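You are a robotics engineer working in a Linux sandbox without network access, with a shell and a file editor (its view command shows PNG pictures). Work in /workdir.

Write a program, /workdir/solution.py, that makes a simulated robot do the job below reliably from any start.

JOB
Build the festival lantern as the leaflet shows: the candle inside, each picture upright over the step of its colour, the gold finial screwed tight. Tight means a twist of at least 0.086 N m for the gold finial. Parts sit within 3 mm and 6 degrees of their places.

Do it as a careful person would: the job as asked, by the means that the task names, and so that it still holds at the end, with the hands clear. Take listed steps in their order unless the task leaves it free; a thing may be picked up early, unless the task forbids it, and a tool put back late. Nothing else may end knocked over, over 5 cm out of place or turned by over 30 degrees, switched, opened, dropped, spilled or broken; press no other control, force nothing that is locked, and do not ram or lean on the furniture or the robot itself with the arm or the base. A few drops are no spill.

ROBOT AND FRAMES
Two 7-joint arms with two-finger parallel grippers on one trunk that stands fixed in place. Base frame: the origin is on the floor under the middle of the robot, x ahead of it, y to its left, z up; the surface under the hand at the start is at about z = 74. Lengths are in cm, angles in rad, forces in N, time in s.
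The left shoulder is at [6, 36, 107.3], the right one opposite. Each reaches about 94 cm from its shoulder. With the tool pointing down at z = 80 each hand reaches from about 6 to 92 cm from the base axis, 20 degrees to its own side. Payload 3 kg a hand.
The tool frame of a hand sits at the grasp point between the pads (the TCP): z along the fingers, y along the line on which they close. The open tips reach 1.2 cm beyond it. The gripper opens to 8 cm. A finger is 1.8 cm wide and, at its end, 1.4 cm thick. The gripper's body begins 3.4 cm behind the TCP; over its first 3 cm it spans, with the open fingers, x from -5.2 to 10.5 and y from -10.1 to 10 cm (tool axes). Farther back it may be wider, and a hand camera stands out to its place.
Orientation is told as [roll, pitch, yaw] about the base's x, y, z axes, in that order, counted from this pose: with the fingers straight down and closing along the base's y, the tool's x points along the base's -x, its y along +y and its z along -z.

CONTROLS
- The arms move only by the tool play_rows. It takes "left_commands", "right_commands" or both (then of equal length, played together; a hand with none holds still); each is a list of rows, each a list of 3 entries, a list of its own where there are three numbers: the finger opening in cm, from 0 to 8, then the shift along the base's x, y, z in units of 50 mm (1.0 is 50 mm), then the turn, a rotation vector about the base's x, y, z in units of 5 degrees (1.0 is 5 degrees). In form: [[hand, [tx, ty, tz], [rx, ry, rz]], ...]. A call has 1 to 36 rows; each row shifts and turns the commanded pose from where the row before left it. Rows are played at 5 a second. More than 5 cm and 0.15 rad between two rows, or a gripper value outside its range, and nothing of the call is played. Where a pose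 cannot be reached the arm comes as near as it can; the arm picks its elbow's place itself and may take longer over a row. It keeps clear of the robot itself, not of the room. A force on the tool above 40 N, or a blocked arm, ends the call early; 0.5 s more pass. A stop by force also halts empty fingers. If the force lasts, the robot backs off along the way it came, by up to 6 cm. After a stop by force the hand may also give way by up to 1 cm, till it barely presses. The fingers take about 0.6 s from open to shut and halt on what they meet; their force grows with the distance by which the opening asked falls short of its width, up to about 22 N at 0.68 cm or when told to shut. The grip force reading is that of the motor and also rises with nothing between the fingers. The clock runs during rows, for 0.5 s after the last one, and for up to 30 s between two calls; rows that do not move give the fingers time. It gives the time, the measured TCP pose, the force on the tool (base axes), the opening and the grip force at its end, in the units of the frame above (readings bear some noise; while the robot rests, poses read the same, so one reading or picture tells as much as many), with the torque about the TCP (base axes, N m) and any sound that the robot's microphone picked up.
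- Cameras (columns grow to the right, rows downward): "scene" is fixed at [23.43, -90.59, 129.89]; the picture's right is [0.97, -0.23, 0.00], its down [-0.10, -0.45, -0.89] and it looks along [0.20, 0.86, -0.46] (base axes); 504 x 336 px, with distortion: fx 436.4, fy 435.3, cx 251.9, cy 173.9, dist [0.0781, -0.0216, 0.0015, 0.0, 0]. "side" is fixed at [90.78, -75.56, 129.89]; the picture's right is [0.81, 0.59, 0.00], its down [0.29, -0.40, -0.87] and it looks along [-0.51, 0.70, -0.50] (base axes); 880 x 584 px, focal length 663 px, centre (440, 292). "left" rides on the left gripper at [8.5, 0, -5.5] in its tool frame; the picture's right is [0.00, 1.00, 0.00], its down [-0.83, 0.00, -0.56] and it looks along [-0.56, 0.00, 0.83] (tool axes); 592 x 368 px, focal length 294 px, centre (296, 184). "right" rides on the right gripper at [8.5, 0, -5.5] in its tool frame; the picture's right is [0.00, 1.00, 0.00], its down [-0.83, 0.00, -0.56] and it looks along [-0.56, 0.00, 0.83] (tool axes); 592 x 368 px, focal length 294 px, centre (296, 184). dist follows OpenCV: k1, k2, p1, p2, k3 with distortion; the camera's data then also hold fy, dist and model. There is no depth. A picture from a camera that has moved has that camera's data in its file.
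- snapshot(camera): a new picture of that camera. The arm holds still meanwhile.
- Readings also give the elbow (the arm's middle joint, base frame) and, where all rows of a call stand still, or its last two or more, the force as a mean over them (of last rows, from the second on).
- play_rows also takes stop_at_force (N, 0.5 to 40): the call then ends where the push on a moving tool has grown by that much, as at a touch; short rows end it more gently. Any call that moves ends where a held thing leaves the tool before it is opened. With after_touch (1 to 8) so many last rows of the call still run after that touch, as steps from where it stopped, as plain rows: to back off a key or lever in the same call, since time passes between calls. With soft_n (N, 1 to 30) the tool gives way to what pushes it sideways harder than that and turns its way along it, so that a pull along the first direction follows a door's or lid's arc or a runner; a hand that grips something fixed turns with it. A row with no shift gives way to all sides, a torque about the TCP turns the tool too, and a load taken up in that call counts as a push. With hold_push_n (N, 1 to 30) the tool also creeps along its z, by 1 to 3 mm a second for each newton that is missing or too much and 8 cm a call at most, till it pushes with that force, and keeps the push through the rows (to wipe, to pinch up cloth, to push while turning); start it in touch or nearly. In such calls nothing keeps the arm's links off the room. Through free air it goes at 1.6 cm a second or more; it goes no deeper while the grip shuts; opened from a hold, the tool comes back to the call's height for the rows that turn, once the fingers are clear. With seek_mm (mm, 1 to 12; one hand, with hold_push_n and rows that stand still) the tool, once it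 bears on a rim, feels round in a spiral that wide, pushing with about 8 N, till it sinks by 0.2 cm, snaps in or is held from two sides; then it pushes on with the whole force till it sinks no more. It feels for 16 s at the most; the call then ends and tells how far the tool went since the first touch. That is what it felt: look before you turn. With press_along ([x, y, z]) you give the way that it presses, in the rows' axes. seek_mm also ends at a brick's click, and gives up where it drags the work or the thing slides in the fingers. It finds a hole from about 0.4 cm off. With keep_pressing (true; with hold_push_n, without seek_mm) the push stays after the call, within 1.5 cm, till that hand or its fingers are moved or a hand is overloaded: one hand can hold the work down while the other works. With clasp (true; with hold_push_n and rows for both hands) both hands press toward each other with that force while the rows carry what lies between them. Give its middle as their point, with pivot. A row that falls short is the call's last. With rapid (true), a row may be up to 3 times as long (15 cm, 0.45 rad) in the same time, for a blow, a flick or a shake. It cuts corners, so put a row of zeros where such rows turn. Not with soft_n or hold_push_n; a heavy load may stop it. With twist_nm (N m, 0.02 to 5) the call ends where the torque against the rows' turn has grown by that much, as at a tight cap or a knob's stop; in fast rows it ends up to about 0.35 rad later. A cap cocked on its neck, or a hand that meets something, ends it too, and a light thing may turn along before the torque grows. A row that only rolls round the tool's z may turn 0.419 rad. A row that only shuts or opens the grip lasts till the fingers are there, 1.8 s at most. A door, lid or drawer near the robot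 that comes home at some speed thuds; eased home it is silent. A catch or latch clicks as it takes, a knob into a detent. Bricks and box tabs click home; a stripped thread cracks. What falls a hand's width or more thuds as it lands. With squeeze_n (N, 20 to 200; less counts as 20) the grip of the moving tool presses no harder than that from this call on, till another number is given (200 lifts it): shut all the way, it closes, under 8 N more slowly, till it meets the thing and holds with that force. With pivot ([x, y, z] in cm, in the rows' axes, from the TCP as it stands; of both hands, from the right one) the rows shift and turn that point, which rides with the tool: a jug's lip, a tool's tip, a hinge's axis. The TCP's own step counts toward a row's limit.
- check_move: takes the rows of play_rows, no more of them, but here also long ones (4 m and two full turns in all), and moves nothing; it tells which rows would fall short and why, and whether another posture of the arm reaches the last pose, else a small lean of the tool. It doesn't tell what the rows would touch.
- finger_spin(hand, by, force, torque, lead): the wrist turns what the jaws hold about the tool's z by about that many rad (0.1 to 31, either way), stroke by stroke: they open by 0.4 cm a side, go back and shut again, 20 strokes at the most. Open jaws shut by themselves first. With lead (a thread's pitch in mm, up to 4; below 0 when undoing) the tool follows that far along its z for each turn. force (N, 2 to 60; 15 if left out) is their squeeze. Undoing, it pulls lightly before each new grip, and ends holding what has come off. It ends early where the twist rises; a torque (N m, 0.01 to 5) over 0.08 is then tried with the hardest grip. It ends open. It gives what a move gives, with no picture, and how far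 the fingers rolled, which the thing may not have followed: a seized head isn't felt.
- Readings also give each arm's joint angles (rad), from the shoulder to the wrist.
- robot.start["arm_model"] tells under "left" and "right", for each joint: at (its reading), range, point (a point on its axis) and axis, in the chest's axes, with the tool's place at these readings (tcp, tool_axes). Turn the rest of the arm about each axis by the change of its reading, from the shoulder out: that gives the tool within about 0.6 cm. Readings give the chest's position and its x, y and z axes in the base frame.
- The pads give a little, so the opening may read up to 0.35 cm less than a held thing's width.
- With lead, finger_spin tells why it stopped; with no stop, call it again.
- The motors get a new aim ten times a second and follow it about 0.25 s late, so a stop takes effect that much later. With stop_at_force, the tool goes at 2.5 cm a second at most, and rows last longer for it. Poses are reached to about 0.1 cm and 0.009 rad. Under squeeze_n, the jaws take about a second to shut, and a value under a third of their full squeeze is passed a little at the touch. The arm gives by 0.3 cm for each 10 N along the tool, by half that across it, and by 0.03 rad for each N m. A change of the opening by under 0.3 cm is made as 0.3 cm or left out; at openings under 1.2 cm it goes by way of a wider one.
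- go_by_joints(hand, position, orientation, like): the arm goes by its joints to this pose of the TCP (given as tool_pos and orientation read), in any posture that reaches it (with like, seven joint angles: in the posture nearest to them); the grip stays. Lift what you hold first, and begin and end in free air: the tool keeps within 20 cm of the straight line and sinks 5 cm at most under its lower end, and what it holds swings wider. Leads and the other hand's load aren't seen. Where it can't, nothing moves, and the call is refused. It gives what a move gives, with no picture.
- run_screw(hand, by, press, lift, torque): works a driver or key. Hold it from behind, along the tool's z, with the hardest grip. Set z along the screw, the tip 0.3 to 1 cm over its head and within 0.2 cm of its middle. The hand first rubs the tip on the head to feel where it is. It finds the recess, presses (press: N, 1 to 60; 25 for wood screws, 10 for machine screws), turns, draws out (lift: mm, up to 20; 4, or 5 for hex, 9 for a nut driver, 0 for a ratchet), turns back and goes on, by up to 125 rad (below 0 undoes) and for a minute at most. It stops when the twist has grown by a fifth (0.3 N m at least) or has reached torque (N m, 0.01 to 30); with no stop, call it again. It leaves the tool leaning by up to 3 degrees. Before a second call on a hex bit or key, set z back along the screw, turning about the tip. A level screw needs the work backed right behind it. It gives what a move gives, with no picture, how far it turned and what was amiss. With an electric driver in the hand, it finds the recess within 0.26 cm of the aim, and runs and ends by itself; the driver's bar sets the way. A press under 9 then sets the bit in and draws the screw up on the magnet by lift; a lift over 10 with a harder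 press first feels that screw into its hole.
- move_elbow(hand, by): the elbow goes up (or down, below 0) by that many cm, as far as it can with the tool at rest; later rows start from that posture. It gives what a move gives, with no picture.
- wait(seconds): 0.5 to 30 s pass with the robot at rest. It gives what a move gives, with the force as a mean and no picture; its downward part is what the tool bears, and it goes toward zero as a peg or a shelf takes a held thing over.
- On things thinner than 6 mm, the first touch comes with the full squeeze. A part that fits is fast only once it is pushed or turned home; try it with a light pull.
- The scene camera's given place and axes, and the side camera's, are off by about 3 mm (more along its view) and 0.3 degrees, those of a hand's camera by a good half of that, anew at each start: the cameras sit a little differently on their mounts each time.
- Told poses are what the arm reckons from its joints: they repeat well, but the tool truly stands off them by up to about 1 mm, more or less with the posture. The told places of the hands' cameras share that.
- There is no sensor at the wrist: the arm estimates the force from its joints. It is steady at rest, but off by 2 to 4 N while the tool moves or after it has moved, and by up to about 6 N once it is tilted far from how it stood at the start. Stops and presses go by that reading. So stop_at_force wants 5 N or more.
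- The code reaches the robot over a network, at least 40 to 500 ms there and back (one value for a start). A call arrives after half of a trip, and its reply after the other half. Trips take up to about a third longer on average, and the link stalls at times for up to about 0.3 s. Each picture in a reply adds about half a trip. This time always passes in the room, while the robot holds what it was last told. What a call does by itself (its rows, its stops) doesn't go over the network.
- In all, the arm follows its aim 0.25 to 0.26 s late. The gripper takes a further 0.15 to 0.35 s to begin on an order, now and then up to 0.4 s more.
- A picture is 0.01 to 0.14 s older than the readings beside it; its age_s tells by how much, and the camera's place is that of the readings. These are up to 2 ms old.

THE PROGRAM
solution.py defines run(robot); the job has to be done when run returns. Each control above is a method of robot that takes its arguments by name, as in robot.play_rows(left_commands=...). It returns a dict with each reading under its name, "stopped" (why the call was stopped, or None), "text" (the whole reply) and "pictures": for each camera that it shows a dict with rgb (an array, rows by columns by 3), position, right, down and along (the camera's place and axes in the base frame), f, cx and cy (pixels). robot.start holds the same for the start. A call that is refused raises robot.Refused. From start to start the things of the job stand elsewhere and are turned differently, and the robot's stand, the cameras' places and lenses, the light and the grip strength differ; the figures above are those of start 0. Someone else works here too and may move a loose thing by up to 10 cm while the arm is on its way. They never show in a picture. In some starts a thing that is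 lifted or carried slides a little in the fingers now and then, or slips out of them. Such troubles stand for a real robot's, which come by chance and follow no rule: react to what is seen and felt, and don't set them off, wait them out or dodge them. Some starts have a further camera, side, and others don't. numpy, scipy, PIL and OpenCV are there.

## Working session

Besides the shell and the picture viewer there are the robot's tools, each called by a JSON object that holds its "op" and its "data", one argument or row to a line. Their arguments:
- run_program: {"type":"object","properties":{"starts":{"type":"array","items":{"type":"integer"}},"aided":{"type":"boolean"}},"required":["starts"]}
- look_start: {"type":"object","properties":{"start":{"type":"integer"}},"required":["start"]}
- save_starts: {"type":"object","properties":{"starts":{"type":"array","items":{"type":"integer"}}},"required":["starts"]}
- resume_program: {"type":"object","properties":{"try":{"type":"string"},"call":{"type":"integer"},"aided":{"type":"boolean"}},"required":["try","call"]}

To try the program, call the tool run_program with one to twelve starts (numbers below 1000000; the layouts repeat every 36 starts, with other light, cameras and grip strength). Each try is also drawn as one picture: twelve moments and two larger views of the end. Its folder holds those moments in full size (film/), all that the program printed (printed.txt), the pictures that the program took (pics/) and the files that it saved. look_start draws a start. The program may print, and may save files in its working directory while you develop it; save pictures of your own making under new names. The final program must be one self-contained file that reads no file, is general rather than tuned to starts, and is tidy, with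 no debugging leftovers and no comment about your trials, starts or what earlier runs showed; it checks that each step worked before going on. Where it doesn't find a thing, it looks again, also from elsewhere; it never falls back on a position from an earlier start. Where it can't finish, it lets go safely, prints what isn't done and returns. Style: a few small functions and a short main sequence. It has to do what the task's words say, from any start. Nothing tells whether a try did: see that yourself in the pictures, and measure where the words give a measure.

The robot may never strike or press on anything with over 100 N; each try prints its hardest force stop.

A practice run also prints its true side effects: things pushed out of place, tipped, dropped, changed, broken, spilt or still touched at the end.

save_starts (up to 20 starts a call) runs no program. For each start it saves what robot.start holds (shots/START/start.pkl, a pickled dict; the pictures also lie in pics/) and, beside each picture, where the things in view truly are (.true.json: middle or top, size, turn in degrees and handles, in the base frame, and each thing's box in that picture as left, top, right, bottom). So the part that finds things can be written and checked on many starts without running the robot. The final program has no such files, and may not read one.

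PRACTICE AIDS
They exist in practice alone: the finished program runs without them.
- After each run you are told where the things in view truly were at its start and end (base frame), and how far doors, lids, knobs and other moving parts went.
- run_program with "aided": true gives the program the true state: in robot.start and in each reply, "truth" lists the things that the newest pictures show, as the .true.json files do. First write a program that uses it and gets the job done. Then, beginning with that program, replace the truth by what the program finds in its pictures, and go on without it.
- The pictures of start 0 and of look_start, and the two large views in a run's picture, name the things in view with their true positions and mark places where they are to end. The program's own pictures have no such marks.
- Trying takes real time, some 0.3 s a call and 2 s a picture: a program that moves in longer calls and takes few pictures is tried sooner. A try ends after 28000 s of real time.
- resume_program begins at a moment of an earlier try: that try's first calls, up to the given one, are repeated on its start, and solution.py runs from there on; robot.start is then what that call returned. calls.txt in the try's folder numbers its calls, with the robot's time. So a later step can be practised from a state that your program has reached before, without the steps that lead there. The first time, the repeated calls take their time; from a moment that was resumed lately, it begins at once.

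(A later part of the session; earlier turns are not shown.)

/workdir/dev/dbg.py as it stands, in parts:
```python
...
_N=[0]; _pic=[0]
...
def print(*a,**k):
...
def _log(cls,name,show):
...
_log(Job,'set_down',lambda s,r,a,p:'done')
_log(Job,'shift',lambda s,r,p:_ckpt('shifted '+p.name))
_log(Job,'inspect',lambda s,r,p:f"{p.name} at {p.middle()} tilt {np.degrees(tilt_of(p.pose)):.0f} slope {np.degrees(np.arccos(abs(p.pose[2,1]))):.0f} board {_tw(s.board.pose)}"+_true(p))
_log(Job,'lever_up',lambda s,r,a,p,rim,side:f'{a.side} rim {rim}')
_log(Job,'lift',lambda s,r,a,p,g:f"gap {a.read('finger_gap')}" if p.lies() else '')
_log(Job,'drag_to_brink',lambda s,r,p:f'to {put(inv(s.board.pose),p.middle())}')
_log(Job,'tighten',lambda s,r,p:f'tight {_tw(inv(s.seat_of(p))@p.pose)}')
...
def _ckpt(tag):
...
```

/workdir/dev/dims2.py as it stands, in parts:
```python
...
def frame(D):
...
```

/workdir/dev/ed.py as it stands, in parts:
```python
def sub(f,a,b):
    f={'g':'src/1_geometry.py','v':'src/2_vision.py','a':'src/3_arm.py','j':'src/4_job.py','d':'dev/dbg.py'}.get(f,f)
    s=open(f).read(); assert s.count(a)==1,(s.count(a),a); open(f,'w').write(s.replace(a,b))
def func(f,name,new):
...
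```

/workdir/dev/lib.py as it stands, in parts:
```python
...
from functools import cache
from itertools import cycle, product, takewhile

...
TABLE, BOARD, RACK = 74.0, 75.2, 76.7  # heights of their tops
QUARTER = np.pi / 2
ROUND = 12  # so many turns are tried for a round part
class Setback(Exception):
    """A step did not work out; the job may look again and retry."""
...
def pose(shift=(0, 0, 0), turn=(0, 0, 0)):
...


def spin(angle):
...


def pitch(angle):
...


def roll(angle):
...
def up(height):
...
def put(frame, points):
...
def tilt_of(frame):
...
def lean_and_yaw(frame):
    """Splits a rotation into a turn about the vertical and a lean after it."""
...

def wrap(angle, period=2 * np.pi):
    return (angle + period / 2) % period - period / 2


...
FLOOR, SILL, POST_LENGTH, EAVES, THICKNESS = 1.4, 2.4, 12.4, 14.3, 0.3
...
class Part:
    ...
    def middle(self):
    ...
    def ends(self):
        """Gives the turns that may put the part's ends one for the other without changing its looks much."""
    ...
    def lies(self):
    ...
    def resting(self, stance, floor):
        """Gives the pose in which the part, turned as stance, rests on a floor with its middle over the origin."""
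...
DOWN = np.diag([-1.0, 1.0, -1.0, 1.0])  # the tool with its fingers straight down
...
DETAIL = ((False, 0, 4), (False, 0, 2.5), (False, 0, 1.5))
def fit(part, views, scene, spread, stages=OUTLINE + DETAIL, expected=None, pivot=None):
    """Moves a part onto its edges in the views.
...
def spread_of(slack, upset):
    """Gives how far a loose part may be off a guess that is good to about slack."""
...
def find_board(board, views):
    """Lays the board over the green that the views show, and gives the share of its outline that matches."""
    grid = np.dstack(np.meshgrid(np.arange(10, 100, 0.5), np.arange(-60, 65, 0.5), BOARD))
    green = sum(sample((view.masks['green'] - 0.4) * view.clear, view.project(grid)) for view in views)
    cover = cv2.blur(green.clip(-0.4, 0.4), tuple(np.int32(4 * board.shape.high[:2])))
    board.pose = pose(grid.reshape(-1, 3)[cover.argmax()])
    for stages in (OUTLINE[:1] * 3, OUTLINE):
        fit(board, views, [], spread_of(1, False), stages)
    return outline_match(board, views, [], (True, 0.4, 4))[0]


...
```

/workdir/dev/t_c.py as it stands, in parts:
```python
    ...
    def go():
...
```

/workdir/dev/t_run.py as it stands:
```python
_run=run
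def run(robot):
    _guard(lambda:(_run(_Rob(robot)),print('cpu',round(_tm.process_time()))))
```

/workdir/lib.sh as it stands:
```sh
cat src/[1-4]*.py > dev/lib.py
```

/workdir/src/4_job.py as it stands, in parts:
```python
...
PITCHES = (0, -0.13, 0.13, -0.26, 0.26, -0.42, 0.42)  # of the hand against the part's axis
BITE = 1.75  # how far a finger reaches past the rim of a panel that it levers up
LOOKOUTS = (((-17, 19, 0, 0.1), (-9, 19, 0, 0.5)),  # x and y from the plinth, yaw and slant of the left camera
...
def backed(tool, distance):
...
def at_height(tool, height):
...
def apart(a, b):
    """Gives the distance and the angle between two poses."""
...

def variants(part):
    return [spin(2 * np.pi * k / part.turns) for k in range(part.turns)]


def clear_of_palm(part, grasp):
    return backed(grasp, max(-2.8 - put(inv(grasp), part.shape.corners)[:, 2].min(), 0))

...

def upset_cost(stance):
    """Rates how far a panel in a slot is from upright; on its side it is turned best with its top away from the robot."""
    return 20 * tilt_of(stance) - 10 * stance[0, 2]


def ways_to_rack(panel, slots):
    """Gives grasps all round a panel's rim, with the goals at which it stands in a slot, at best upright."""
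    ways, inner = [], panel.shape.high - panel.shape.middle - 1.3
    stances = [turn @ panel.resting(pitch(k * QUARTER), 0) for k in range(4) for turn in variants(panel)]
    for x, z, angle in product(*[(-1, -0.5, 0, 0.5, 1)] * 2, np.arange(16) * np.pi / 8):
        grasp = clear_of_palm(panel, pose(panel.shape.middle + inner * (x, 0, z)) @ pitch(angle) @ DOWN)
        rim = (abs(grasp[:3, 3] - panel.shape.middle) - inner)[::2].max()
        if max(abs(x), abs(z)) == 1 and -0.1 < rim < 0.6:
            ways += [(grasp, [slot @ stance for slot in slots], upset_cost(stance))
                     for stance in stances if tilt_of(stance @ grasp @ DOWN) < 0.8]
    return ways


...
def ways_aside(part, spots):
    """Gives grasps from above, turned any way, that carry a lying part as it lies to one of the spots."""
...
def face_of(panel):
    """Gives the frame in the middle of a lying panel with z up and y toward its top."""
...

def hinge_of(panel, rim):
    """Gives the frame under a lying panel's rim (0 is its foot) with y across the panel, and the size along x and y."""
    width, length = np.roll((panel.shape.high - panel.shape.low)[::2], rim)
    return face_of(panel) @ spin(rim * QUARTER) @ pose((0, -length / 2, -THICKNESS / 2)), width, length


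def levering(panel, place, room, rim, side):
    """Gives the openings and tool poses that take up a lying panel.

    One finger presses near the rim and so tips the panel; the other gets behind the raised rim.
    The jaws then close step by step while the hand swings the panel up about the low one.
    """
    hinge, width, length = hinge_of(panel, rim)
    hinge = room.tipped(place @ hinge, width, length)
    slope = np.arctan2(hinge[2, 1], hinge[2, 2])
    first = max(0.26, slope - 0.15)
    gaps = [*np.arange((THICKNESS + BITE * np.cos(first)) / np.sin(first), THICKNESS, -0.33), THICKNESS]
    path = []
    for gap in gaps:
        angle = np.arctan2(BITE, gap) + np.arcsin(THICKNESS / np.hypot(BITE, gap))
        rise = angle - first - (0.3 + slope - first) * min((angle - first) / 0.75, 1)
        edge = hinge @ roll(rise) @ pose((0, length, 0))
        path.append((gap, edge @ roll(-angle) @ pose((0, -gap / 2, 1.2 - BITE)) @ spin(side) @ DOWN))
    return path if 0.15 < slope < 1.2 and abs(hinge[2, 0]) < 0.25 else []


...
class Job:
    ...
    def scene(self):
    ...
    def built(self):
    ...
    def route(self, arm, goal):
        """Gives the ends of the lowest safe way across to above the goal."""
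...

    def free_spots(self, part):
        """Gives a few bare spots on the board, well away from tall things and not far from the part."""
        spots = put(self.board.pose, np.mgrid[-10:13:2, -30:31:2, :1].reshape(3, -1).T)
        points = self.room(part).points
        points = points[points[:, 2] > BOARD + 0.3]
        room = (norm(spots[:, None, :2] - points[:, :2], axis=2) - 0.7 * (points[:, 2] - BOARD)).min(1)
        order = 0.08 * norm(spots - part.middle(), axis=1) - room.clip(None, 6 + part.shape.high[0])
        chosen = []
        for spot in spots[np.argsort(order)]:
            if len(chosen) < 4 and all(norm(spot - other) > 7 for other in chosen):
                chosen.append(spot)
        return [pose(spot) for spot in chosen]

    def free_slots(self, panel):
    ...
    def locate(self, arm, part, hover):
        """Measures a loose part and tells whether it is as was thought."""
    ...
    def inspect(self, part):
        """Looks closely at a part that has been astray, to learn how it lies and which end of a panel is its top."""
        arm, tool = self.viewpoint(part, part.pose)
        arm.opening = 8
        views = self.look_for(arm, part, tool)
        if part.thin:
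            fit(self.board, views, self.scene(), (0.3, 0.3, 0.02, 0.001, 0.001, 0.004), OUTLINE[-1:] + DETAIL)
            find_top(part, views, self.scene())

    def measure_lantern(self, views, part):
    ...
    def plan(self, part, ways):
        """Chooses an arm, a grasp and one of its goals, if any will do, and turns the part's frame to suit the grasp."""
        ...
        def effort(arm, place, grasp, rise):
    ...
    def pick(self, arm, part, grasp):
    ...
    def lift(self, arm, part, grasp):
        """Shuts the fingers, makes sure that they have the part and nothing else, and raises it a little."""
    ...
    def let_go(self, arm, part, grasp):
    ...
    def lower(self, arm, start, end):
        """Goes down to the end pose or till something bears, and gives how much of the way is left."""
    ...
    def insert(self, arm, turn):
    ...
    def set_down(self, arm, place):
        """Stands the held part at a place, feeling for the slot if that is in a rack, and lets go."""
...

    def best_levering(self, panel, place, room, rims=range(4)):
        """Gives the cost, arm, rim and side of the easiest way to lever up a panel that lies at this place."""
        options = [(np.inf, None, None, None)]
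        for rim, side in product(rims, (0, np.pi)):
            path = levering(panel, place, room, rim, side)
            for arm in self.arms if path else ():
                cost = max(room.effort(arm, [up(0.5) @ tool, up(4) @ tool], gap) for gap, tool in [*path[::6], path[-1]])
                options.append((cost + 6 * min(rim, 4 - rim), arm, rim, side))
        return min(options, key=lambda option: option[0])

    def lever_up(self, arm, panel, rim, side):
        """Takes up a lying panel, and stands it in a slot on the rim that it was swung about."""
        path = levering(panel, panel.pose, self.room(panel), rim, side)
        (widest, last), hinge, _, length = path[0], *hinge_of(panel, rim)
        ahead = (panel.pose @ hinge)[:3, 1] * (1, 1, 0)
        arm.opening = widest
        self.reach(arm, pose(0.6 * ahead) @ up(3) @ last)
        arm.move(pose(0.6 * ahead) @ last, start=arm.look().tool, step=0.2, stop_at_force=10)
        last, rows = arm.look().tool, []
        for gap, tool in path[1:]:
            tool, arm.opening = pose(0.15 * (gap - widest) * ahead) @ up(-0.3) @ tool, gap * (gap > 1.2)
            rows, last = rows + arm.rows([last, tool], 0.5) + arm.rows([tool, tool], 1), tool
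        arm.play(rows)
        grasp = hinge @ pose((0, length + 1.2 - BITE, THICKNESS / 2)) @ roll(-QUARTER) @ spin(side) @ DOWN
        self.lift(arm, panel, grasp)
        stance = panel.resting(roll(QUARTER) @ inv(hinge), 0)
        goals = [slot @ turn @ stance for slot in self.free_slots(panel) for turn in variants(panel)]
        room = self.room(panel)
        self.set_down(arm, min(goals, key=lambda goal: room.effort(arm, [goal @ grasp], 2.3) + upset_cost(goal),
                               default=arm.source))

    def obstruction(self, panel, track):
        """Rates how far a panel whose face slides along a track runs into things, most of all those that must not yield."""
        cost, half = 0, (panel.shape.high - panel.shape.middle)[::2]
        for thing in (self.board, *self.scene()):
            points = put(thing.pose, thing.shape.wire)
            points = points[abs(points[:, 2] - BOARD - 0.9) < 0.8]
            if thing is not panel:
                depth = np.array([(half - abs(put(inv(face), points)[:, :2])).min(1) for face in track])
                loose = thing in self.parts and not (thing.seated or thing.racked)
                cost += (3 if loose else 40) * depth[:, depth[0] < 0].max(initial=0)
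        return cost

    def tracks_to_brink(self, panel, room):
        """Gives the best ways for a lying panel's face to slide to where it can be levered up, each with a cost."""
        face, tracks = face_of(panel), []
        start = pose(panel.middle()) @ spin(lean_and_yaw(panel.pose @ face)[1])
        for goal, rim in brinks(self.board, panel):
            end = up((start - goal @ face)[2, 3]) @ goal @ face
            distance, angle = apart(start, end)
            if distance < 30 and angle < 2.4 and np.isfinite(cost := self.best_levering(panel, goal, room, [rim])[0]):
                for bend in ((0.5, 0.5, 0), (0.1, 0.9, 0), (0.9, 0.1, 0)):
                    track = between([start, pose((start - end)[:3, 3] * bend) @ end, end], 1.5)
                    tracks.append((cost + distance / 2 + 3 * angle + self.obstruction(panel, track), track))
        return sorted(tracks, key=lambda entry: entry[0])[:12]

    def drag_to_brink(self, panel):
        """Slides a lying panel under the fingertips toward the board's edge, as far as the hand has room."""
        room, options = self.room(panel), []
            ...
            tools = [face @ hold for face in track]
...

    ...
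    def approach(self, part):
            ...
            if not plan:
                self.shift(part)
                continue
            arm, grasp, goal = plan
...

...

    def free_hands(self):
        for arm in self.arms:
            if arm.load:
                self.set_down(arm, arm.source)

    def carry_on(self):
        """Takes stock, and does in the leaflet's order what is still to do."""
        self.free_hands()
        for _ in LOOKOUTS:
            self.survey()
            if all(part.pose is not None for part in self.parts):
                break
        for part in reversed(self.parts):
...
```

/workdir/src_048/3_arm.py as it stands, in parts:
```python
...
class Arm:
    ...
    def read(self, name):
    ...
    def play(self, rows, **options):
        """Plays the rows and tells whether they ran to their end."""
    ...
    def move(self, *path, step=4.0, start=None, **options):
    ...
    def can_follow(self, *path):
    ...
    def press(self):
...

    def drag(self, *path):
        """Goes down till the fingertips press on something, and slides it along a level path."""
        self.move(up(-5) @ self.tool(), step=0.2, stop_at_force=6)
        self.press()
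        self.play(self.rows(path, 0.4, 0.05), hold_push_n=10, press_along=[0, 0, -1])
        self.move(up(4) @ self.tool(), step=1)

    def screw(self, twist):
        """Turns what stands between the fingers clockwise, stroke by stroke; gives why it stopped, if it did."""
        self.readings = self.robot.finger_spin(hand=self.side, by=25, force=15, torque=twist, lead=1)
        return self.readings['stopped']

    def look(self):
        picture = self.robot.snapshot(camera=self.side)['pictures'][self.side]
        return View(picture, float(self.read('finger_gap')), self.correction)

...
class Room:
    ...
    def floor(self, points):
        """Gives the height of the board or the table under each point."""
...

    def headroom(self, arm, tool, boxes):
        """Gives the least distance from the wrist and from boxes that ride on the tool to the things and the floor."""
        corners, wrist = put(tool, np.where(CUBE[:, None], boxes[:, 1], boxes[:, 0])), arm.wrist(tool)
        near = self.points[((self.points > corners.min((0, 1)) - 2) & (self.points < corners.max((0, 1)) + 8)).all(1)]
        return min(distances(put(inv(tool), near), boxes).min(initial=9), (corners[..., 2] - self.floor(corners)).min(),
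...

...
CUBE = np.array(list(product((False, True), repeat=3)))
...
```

```bash
cd /workdir && cp -r src src_051 && python - <<'E'
import sys; sys.path.insert(0,'dev')
from ed import *
func('a','tipped','')
sub('a',"TABLE)\n\n\n    def headroom","TABLE)\n\n    def headroom")
func('a','drag','''
    def drag(self, *path):
        """Goes down till the fingertips press on something, and slides it along a level path."""
        self.move(up(-1) @ path[0], step=0.2, stop_at_force=6)
        self.press()
        self.play(self.rows(path, 0.4), hold_push_n=10, press_along=[0, 0, -1], stop_at_force=20)
        self.move(up(4) @ self.tool(), step=1)

    def trace(self, start, path):
        """Goes gently through openings and poses, and tells whether nothing was in the way."""
        rows = []
        for self.opening, tool in path:
            rows, start = rows + self.rows([start, tool], 0.45), tool
        return self.play(rows, stop_at_force=25)
''')
sub('g','def wrap(angle','''def levelled(frame, height):
    return pose((*frame[:2, 3], height)) @ spin(lean_and_yaw(frame)[1])


def wrap(angle''')
sub('v',"        fit(board, views, [], spread_of(1, False), stages)\n","        fit(board, views, [], spread_of(1, False), stages)\n    board.pose = levelled(board.pose, BOARD)\n")
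sub('j',"BITE = 1.75  # how far a finger reaches past the rim of a panel that it levers up","SCOOP = 0.72  # lean of the hand when its lower finger gets under the rim of a lying panel\nBITE = 3.0  # how far the fingertips reach past that rim in the end")
func('j','between','')
sub('j',"b))\n\n\n\n\ndef variants","b))\n\n\ndef variants") if "b))\n\n\n\n\ndef variants" in open('src/4_job.py').read() else 0
func('j','upset_cost','''
def rackings(panel):
    """Gives the stances in which a panel may be let go in a slot, each with a cost for how far from upright it ends."""
    return [(turn @ panel.resting(pitch(k * QUARTER + skew), 0), 20 * tilt_of(pitch(k * QUARTER)) + 15 * abs(skew))
            for turn, k, skew in product(variants(panel), range(4), (0, -0.42, 0.42))]
''')
func('j','ways_to_rack','''
def ways_to_rack(panel, slots):
    """Gives grasps all round a panel's rim, with the goals at which it stands in a slot, at best upright."""
    ways, inner, stances = [], panel.shape.high - panel.shape.middle - 1.8, rackings(panel)
    for x, z, angle in product(*[(-1, -0.5, 0, 0.5, 1)] * 2, np.arange(16) * np.pi / 8):
        grasp = clear_of_palm(panel, pose(panel.shape.middle + inner * (x, 0, z)) @ pitch(angle) @ DOWN)
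        shallow = (abs(grasp[:3, 3] - panel.shape.middle) - inner)[::2].max()
        if max(abs(x), abs(z)) == 1 and -0.1 < shallow < 0.8:
            ways += [(grasp, [slot @ stance for slot in slots], cost + 12 * shallow)
                     for stance, cost in stances if tilt_of(stance @ grasp @ DOWN) < 0.9]
    return ways
''')
func('j','hinge_of','''
def hinge_of(panel, rim):
    """Gives the frame under a lying panel's rim (0 is its foot) with y across the panel, and how far it is across."""
    length = (panel.shape.high - panel.shape.low)[0 if rim % 2 else 2]
    return face_of(panel) @ spin(rim * QUARTER) @ pose((0, -length / 2, -THICKNESS / 2)), length
''')
func('j','levering','''
def scooping(hinge, length, side, bite, count):
    """Gives the openings and tool poses that take up a lying panel, count of them for each stage.

    The lower finger gets under the rim across from the hinge and raises it, always pushing a little,
    till the panel is as steep as the fingers. These then slide on over it and close in.
    """
    x, y, z = hinge[:3, 1]
    level, slope = pose(hinge[:3, 3]) @ spin(np.arctan2(-x, y)), np.arcsin(z)
    steep = max(QUARTER - SCOOP + 0.1, slope + 0.3)
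    stages = [(-1.5, slope, bite, 8), (0.5, slope, bite, 8), (1.5, slope + 0.3, bite, 8),
              (1.8, steep, bite, 4), (1.8, steep, BITE, 3), (1.8, steep, BITE, 1.3)]
    path = []
    for push, rise, reach, gap in np.vstack([stages[0], *(np.linspace(a, b, count + 1)[1:] for a, b in pairwise(stages))]):
        rim = level @ pose((0, -push, 0)) @ roll(rise) @ pose((0, length, 0)) @ roll(-rise)
        path.append((gap, rim @ roll(-SCOOP) @ pose((0, -gap / 2, 1.2 - reach)) @ spin(side) @ DOWN))
    return path
''')
func('j','brinks','''
def brinks(board, panel, flat):
    """Gives the shifts that make a panel that lies flat jut over the board's edge, and the way in which it juts."""
    half = board.shape.high
    edges = [((side * half[0], y, 0), (side, 0, 0)) for side, y in product((-1, 1), range(-30, 31, 2))]
    edges += [((x, -half[1], 0), (0, -1, 0)) for x in range(-12, 3, 2)]
    for (point, outward), rim in product(edges, range(4)):
        hinge, length = hinge_of(panel, rim)
        across = (flat @ hinge)[:3, 1]
        if across @ board.pose[:3, :3] @ outward > 0.68:
            yield put(board.pose, point) - put(flat @ hinge, (0, 0.71 * length, 0)), rim, across
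''')
sub('g','from itertools import cycle, product, takewhile','from itertools import cycle, pairwise, product, takewhile')
func('j','free_spots','''
    def free_spots(self, part, keep_free):
        """Gives a few bare spots on the board, well away from tall things and not far from the part."""
        grid = np.mgrid[-14:15:2, -34:35:2, :1].reshape(3, -1).T
        spots, points = put(self.board.pose, grid), self.room(part).points
        points = np.vstack([points[points[:, 2] > BOARD + 0.05], *keep_free])
        gaps = abs(spots[:, None, :2] - points[:, :2]).max(2) - part.shape.high[0]
        room = (gaps - 0.7 * (points[:, 2] - BOARD)).min(1).clip(None, 6)
        costs = 0.08 * norm(spots - part.middle(), axis=1) + (abs(grid) - (10, 30, 0)).clip(0).sum(1) - room
        chosen = []
        for k in np.argsort(costs):
            if len(chosen) < 4 and gaps[k].min() > 0.5 and all(norm(spots[k] - other) > 7 for other in chosen):
                chosen.append(spots[k])
        return [pose(spot) for spot in chosen]
''')
sub('j',"OUTLINE[-1:] + DETAIL)\n            find_top","OUTLINE[-1:] + DETAIL)\n            self.board.pose = levelled(self.board.pose, BOARD)\n            find_top")
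for n in('lever_up','obstruction','tracks_to_brink','drag_to_brink','take_up','shift'): func('j',n,'')
func('j','best_levering','''
    def shift(self, part, keep_free=()):
        """Brings a part to where it stands upright, or at least free; tells whether a hand can do that."""
        if part.thin:
            ways = ways_to_rack(part, self.free_slots(part))
        else:
            spots = self.free_spots(part, keep_free)
            ways = (ways_upright if part.lies() else ways_to)(part, spots)
            ways += ways_aside(part, spots) if part.lies() or part.turns == ROUND else []
        if not (plan := self.plan(part, ways)):
            return False
        arm, grasp, goal = plan
        if self.locate(arm, part, backed(part.pose @ grasp, 7)):
            self.pick(arm, part, grasp)
            self.set_down(arm, goal)
            if part.name == 'post' and part.pose[2, 2] < -0.5:
                part.pose = part.pose @ part.ends[1]
        return True

    def movable(self, part):
        return [other for other in self.scene() if other not in (part, *self.built()) and not other.thin]

    def make_room(self, part):
        """Takes the loose thing away that crowds a part most; tells whether there is one that can be taken."""
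        def crowding(other):
            corners = other.corners()
            return (0.7 * (corners[:, 2] - BOARD) - norm(corners[:, :2] - part.middle()[:2], axis=1)).max()

        crowd = sorted(self.movable(part), key=crowding, reverse=True)
        return any(self.shift(other, [part.middle() + (0, 0, 10)]) for other in crowd if crowding(other) > -6)

    def best_scoop(self, panel, place, room, rims=range(4)):
        """Gives the cost, arm, hinge rim and side of the easiest way to scoop up a panel that lies at this place."""
        options = [(np.inf, None, None, None)]
        for rim, side, arm in product(rims, (0, np.pi), self.arms):
            hinge, length = hinge_of(panel, rim)
            hinge = place @ hinge
            if abs(hinge[2, 0]) < 0.3 and hinge[2, 1] < 0.8:
                path = scooping(hinge, length, side, 0.3, 1)
                costs = takewhile(np.isfinite, (room.effort(arm, [up(0.5) @ tool], gap) for gap, tool in path))
                if len(costs := list(costs)) == len(path):
                    options.append((max(costs) + 4 * min(rim, 4 - rim) + 3 * self.tried[panel, rim], arm, rim, side))
        return min(options, key=lambda option: option[0])

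    def scoop(self, panel):
        """Takes up a lying panel by a rim that has room under it, and racks it; tells whether there is such a rim."""
        _, arm, rim, side = self.best_scoop(panel, panel.pose, self.room(panel))
        if arm is None:
            return False
        self.tried[panel, rim] += 1
        hinge, length = hinge_of(panel, rim)
        arm.opening, start = scooping(panel.pose @ hinge, length, side, 0, 1)[0]
        self.reach(arm, up(2.5) @ start)
        arm.move(up(-0.7) @ start, start=arm.look().tool, step=0.2, stop_at_force=6)
        tool = arm.look().tool
        bite = (start - tool)[2, 3] / np.cos(SCOOP)
        if not arm.trace(tool, scooping(panel.pose @ hinge, length, side, bite, 8)[1:]):
            arm.move(backed(arm.tool(), 3), step=0.5)
            raise Setback(f'the fingers do not get under the {panel.name}')
        self.lift(arm, panel, hinge @ pose((0, length + 1.2 - BITE, THICKNESS / 2)) @ roll(-QUARTER) @ spin(side) @ DOWN)
        self.rack(arm)
        return True

    def rack(self, arm):
        """Stands the held panel in a slot, as near to upright as the hand can."""
        panel, room, goals = arm.load, self.room(arm.load), []
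        for slot, (stance, cost) in product(self.free_slots(panel), rackings(panel)):
            tool = slot @ stance @ arm.grasp
            goals.append((cost + room.effort(arm, [tool, backed(tool, 6), up(5) @ tool], 2.3), slot @ stance, tool))
        for cost, arm.source, tool in sorted(goals, key=lambda goal: goal[0]):
            if np.isfinite(cost) and arm.can_follow(*self.route(arm, up(2.5) @ tool), tool):
                return self.set_down(arm, arm.source)
        raise Setback(f'no slot can take the {panel.name}')

    def in_track(self, panel, flat, track):
        """Gives for each thing how deep a flat panel runs into it on a track of shifts."""
        face, half, depths = flat @ face_of(panel), (panel.shape.high - panel.shape.middle)[::2], {}
        for thing in {self.board, *self.scene()} - {panel}:
            points = put(inv(face) @ thing.pose, thing.shape.wire)
            points = points[abs(points[:, 2] - 0.8) < 0.85, :2]
            depth = (half - abs(points - (track @ face[:3, :2])[:, None])).min(2)
            depths[thing] = depth[:, depth[0] < 0].max(initial=0)
        return depths

    def tracks_to_brink(self, panel, flat):
        """Gives the best tracks to where a flat panel can be scooped, each with its cost and what has to stay free."""
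        movable, tracks = self.movable(panel), []
        room = self.room(panel, *movable)
        for shift, rim, across in brinks(self.board, panel, flat):
            if 0.7 < norm(shift) < 32 and np.isfinite(cost := self.best_scoop(panel, pose(shift) @ flat, room, [rim])[0]):
                for bend in shift * ((0.5, 0.5, 0), (0.1, 0.9, 0), (0.9, 0.1, 0)):
                    track, lane = line((0, 0, 0), bend, shift), line((0, 0, 0), bend, shift, shift + 10 * across)
                    jam = sum(min(3 * depth, 10) if thing in movable else 40 * depth
                              for thing, depth in self.in_track(panel, flat, lane).items())
                    tracks.append((cost + len(track) / 2 + jam, track, lane))
        return sorted(tracks, key=lambda entry: entry[0])[:12]

    def clear_lane(self, panel, flat, lane):
        """Takes a loose thing out of the lane that a panel has to slide along; tells whether it did."""
        depths, outline = self.in_track(panel, flat, lane), put(flat, panel.shape.wire)[::3]
        return any(self.shift(other, [outline + shift for shift in lane[::2]])
                   for other in self.movable(panel) if depths[other] > 0.5)

    def drag(self, panel):
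        """Slides a lying panel toward the board's edge, as far as the hand has room; tells whether there is a way."""
        face = levelled(panel.pose @ face_of(panel), BOARD + THICKNESS / 2)
        flat, room, options = face @ inv(face_of(panel)), self.room(panel), []
        tracks = self.tracks_to_brink(panel, flat) if abs(panel.pose[2, 1]) > 0.8 else []
        if tracks and self.clear_lane(panel, flat, tracks[0][2]):
            return True
        holds = [face @ pose((x, y, 1.6)) @ spin(k * np.pi / 6) @ DOWN
                 for x, y, k in product((-2.8, 0, 2.8), (-3.6, 0, 3.6), range(12))]
        for (cost, track, _), arm, (k, hold) in product(tracks, self.arms, enumerate(holds)):
            tools = list(takewhile(room.on_board, (pose(shift) @ hold for shift in track)))
            efforts = list(takewhile(lambda effort: effort < 18, (room.effort(arm, [tool], 0) for tool in tools)))
            if len(efforts) >= min(4, len(track)):
                cost += max(efforts) + norm((hold - face)[:2, 3]) / 2 + 8 * np.sqrt(len(track) - len(efforts))
                options.append((cost + 5 * self.tried[panel, 'drag', k // 12], arm, k, tools[:len(efforts)]))
        if not options:
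            return False
        _, arm, k, tools = min(options, key=lambda option: option[0])
        self.tried[panel, 'drag', k // 12] += 1
        arm.opening = 0
        self.reach(arm, at_height(up(2) @ tools[0], panel.corners()[:, 2].max() + 2))
        arm.drag(*tools)
        panel.pose = tools[-1] @ inv(tools[0]) @ flat
        return True

    def retrieve(self, part):
        """Does one thing that helps with a part that no hand can take straight to its seat."""
        remedies = [self.shift, self.scoop, self.drag, self.make_room] if part.thin else [self.shift, self.make_room]
        if not any(remedy(part) for remedy in remedies):
            raise Setback(f'no hand can take the {part.name}')
''')
sub('j',"                self.shift(part)\n                continue","                self.retrieve(part)\n                continue")
sub('j','def variants(part):','''def line(*corners):
    """Gives points along straight legs, about a finger's width apart."""
    legs = [np.linspace(a, b, 2 + int(norm(np.subtract(b, a)) / 1.5))[1:] for a, b in pairwise(corners)]
    return np.vstack([corners[0], *legs])


def variants(part):''')
sub('a','''    def headroom(self''','''    def on_board(self, tool):
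        """Tells whether the tips of the shut fingers are over the board."""
        return self.floor(put(tool, 1.2 - 2.4 * CUBE)).min() == BOARD

    def headroom(self''')
func('j','free_hands','''
    def free_hands(self):
        """Puts what is held back, or failing that, lowers it till it bears and lets go."""
        for arm in self.arms:
            if arm.load:
                with suppress(Setback):
                    self.set_down(arm, arm.source)
            if part := arm.load:
                self.lower(arm, arm.tool(), up(TABLE - arm.tool()[2, 3]) @ arm.tool())
                part.pose = arm.tool() @ arm.hold
                self.let_go(arm, part, arm.grasp)
''')
import re
for f in('src/4_job.py','src/3_arm.py'):
    s=open(f).read(); s=re.sub(r'\n{4,}','\n\n\n',s); s=re.sub(r'\n\n\n(    \S)',r'\n\n\1',s); open(f,'w').write(s)
sub('d',"_log(Job,'lever_up',lambda s,r,a,p,rim,side:f'{a.side} rim {rim}')","_log(Job,'scoop',lambda s,r,p:r and 'done')\n_log(Job,'make_room',lambda s,r,p:f'{r}')\n_log(Job,'clear_lane',lambda s,r,p,f,l:r and f'to {l[-1]}')\n_log(Job,'retrieve',lambda s,r,p:_ckpt('shifted '+p.name))\n_sc=scooping\ndef scooping(h,l,s,b,c):\n    if c>1: print(f'[{_N[0]}] scooping length {l} slope {h[2,1]:.2f} across {h[:2,1]} bite {b:.2f}')\n    return _sc(h,l,s,b,c)")
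sub('d',"_log(Job,'drag_to_brink',lambda s,r,p:f'to {put(inv(s.board.pose),p.middle())}')","_log(Job,'drag',lambda s,r,p:f'{r} to {put(inv(s.board.pose),p.middle())}')")
sub('d',"_log(Job,'shift',lambda s,r,p:_ckpt('shifted '+p.name))\n","")
E
sh lib.sh; cat dev/fake.py; cat dev/t_c.py; cat dev/t_res.py; cat dev/hd.py; python --version
```

```text
from off import *
class Fake:
    Refused=KeyError
    def __init__(s,n=7): s.start=pickle.load(open(f'shots/{n}/start.pkl','rb'))
    def check_move(s,**k): return {'text':''}
def job_at(run,ck,n=7):
    j=Job(Fake(n)); c=pickle.load(open(glob.glob(f'runs/{run}*')[0]+f'/ck{ck:04d}.pkl','rb'))
    for p,(a,b,st) in zip([j.plinth]+j.parts,c['poses']): p.pose,p.seated,p.home=a,b,st
    for a,x in zip(j.arms,c['corr']): a.correction=x
    j.board.pose=c.get('board')
    j.park=lambda but=None:None
    return j
# drops each panel once on its way, and lets the job recover; ends before the frame
def _dropper(job,most=4,seed=0):
    class Done(Exception): pass
    install,insert=job.install,job.insert; dropped=set(p for p in job.parts if p.home is not None and not p.seated); fails=Counter()
    def inst(part):
        if part.covers or (part.thin and part not in dropped and len(dropped)>=most): raise Done
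        try: install(part); print(f'=== installed {part.name}') if part.thin else 0
        except Setback: fails[part]+=1; print(f'=== gave up {part.name}') if fails[part]==4 else 0; raise
    def ins(arm,turn):
        part=arm.load
        if part.thin and part not in dropped:
            dropped.add(part); fails[part]-=1; rnd=np.random.default_rng(seed+len(dropped)+int(abs(job.plinth.pose[0,3])*100))
            rows=arm.rows([arm.tool(),*job.route(arm,up(part.depth+HOVER)@job.seat_of(part)@pose((0,-4,.4))@turn@inv(arm.hold))],3)
            k=min(int(rnd.integers(2,9)),len(rows)-2); arm.load=None
            arm.play(rows[:k-1]+[[1.5,*r[1:]] for r in rows[k-1:k+2]]); arm.grip(0); part.pose=arm.tool()@arm.hold; print(f'=== drop {part.name} call {_N[0]} row {k}',arm.read('tool_pos')); _ckpt('dropped')
            raise Setback('dropped')
        insert(arm,turn)
    def due():
        loose=[p for p in job.parts if not p.seated and fails[p]<4]
        return sorted((p for p in loose if p.step==loose[0].step),key=lambda p:job.tried[p]//2)
    job.install,job.insert,job.due=inst,ins,due
    def go():
        with suppress(Done):
            for _ in range(24):
                if job.attempt(job.carry_on): break
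        job.attempt(job.park)
    _guard(go)
def run(robot):
    _dropper(_resume(robot),most=1)
_run=run
def run(robot):
    global Job
    job=_resume(robot); job.get_ready=lambda:None; Job=lambda r:job
    _guard(lambda:_run(robot))
def _resume(robot):
    import base64
    open('ck.pkl','wb').write(base64.b64decode(_CK))
    r=_Rob(robot); r.start=dict(robot.start); r.start.update({k:v for k,v in robot.wait(seconds=0.5).items() if k!='pictures'})
    if 'arm_model' not in r.start: r.start['arm_model']=_pk.loads(base64.b64decode(_AM))
    job=Job(r); _load(job,'ck.pkl'); _N[0]+=1; return job
Python 3.13.15
```

```bash
cd /workdir && python - <<'E'
import sys; sys.path.insert(0,'dev')
from ed import *
func('j','rack','''
    def rack(self, arm):
        """Stands the held panel in a slot, as near to upright as the hand can."""
        panel, room, options, arm.source = arm.load, self.room(arm.load), [], None
        for slot, (stance, cost) in product(self.free_slots(panel), rackings(panel)):
            tool = slot @ stance @ arm.grasp
            options.append((cost + room.effort(arm, [tool, backed(tool, 6), up(5) @ tool], 2.3), slot @ stance, tool))
        for cost, goal, tool in sorted(options, key=lambda option: option[0]):
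            if np.isfinite(cost) and arm.can_follow(*self.route(arm, up(2.5) @ tool), tool):
                return self.set_down(arm, goal)
        raise Setback(f'no slot can take the {panel.name}')
''')
sub('j',"            if arm.load:\n                with suppress","            if arm.load and arm.source is not None:\n                with suppress")
func('a','trace','''
    def trace(self, start, path):
        """Goes gently through openings and poses, and tells whether nothing was in the way."""
        rows = []
        for opening, tool in path:
            self.opening = opening
            rows += self.rows([start, tool], 0.45)
            start = tool
        return self.play(rows, stop_at_force=25)
''')
E
sh lib.sh; cat dev/mc.py; cat dev/off.py | head -30; ls shots | wc -l
```

```text
# mc.py part_index n seed: how often can a part that lies somewhere near its way be taken?
from fake import *
import plans
i,N,seed=map(int,sys.argv[1:4]); rnd=np.random.default_rng(seed); bad=0; t0=time.time(); n=0; C=Counter()
while n<N:
    L=int(rnd.choice([k for k in range(36) if k!=34])); j=plans.job_of(L); part=j.parts[i]
    for p in j.parts[:i]: p.pose=j.plinth.pose@p.seat; p.seated=True
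    a,b=part.middle(),put(j.plinth.pose@part.seat,(0,0,0)); room=j.room(part)
    for _ in range(200):
        xy=(a+(b-a)*rnd.random()**2*.7)[:2]+rnd.normal(0,5,2); fl=room.floor(np.r_[xy,0])
        part.pose=pose((*xy,0))@part.resting(spin(rnd.random()*6.28)@roll(part.tilts[-1])@spin(rnd.random()*6.28*(part.turns==ROUND)),fl)
        w=put(part.pose,part.shape.wire); q=put(inv(j.board.pose),part.middle())
        if q[0]>-21 and (w[:,2]-room.floor(w)).min()>-.05 and min(norm(w[::3,None]-room.points[None],axis=2).min(),9)>.35 and all((abs(put(inv(o.pose),w)[:,:2])>o.shape.high[:2]).any(1).all() for o in j.scene() if o is not part): break
    else: continue
    n+=1; seq=[]
    for _ in range(3):
        tidy_pose(part); sp=j.free_spots(part); r=j.plan(part,ways_upright(part,sp)+ways_aside(part,sp))
        if not r: break
        up_=abs(r[2][2,2])>.55; seq.append('up' if up_ else 'aside')
        if up_: break
        part.pose=r[2]
    C[tuple(seq)]+=1
    if seq[-1:]!=['up']: bad+=1; print('none',seq,L,j.board.pose[0,3].round(),q[:2].round(0),part.pose[:3,2].round(1),'plinth',put(inv(j.plinth.pose),part.middle())[:2].round(0),flush=True)
print(part.name,bad,'of',N,round((time.time()-t0)/N,1),'s each',C)
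import sys,glob,json,time,pickle; sys.path[:0]=['.','dev']
from lib import *
import lib as S
from summ import truth
np.set_printoptions(precision=2,suppress=True,linewidth=170)
def pic(f):
    p=json.load(open(f[:-4]+'.json')); p['rgb']=cv2.imread(f)[:,:,::-1]; return p
def overlay(view,parts,scene,scale=2,creases=True):
    im=cv2.resize(np.uint8(view.image[:,:,::-1]*(0.6+0.4*view.clear[...,None])),None,fx=scale,fy=scale,interpolation=cv2.INTER_CUBIC)
    for p in parts:
        e=nearest_edges(view,p,scene,(not creases,0,2))
        if not len(e[0]): continue
        r=abs(misses([view],[e],p.pose)); uv=view.project(put(p.pose,e[0]))
        for (u,v),x in zip((uv+.5)*scale,r): cv2.circle(im,(int(u),int(v)),1,(0,255,0) if x<.4 else (255,0,255),-1)
    return im
def nearest_truth(p,th):
    key={'top frame':'frame'}.get(p.name,p.name).replace(' panel',' picture')
    c=[t for t in th if key in t['name']]
    return min(c,key=lambda t:norm(np.array(t['centre'])-p.middle())) if c else None
36
```

```bash
cd /workdir && ls && wc -l src/*.py && cat mk.sh res.sh lib.sh && ls dev
```

```text
dev
lib.sh
log.txt
log1.txt
log2.txt
mk.sh
pics
res.sh
runs
shots
solution.py
src
src_030
src_033
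src_041
src_042
src_043
src_046
src_048
src_051
start0
  322 src/1_geometry.py
  323 src/2_vision.py
  211 src/3_arm.py
  803 src/4_job.py
 1659 total
cat src/[1-4]*.py dev/dbg.py ${1:-dev/t_run.py} > solution.py
sh lib.sh
# res.sh run ckpt [tail]: builds a dev program that resumes from a checkpoint
sh lib.sh
cat src/[1-4]*.py dev/dbg.py > solution.py
python - "$1" "$2" >> solution.py <<'PY'
import sys,glob,base64,pickle
f=sorted(glob.glob(f'runs/{sys.argv[1]}*'))[0]+f'/ck{int(sys.argv[2]):04d}.pkl'
print(f"_CK={base64.b64encode(open(f,'rb').read())!r}")
print(f"_AM={base64.b64encode(pickle.dumps(pickle.load(open('shots/0/start.pkl','rb'))['arm_model']))!r}")
PY
cat dev/hd.py ${3:-dev/t_res.py} >> solution.py
cat src/[1-4]*.py > dev/lib.py
a.png
b.png
base.py
c.png
cams.py
corners.npy
dbg.py
dims.py
dims2.py
dims3.py
drops.py
e1.py
e2.py
ed.py
fake.py
fixL0.pkl
fixR0.pkl
hd.py
inhand.py
landed.py
lg.sh
lib.py
lo.py
m.py
m_scene0.png
m_scene1.png
m_scene2.png
m_side0.png
m_side1.png
m_side2.png
mc.py
mont.py
off.py
pancrop.py
plans.py
resurvey.py
sh.py
simu.py
sitst.py
summ.py
t1.py
t2.py
t3.py
t4.py
t5.py
t6.py
t7.py
t_a.py
t_b.py
t_c.py
t_dr.py
t_drop.py
t_p.py
t_res.py
t_run.py
t_survey.py
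t_tmp.py
tv.py
vis.py
x.py
xp.py
y.py
z.py
```

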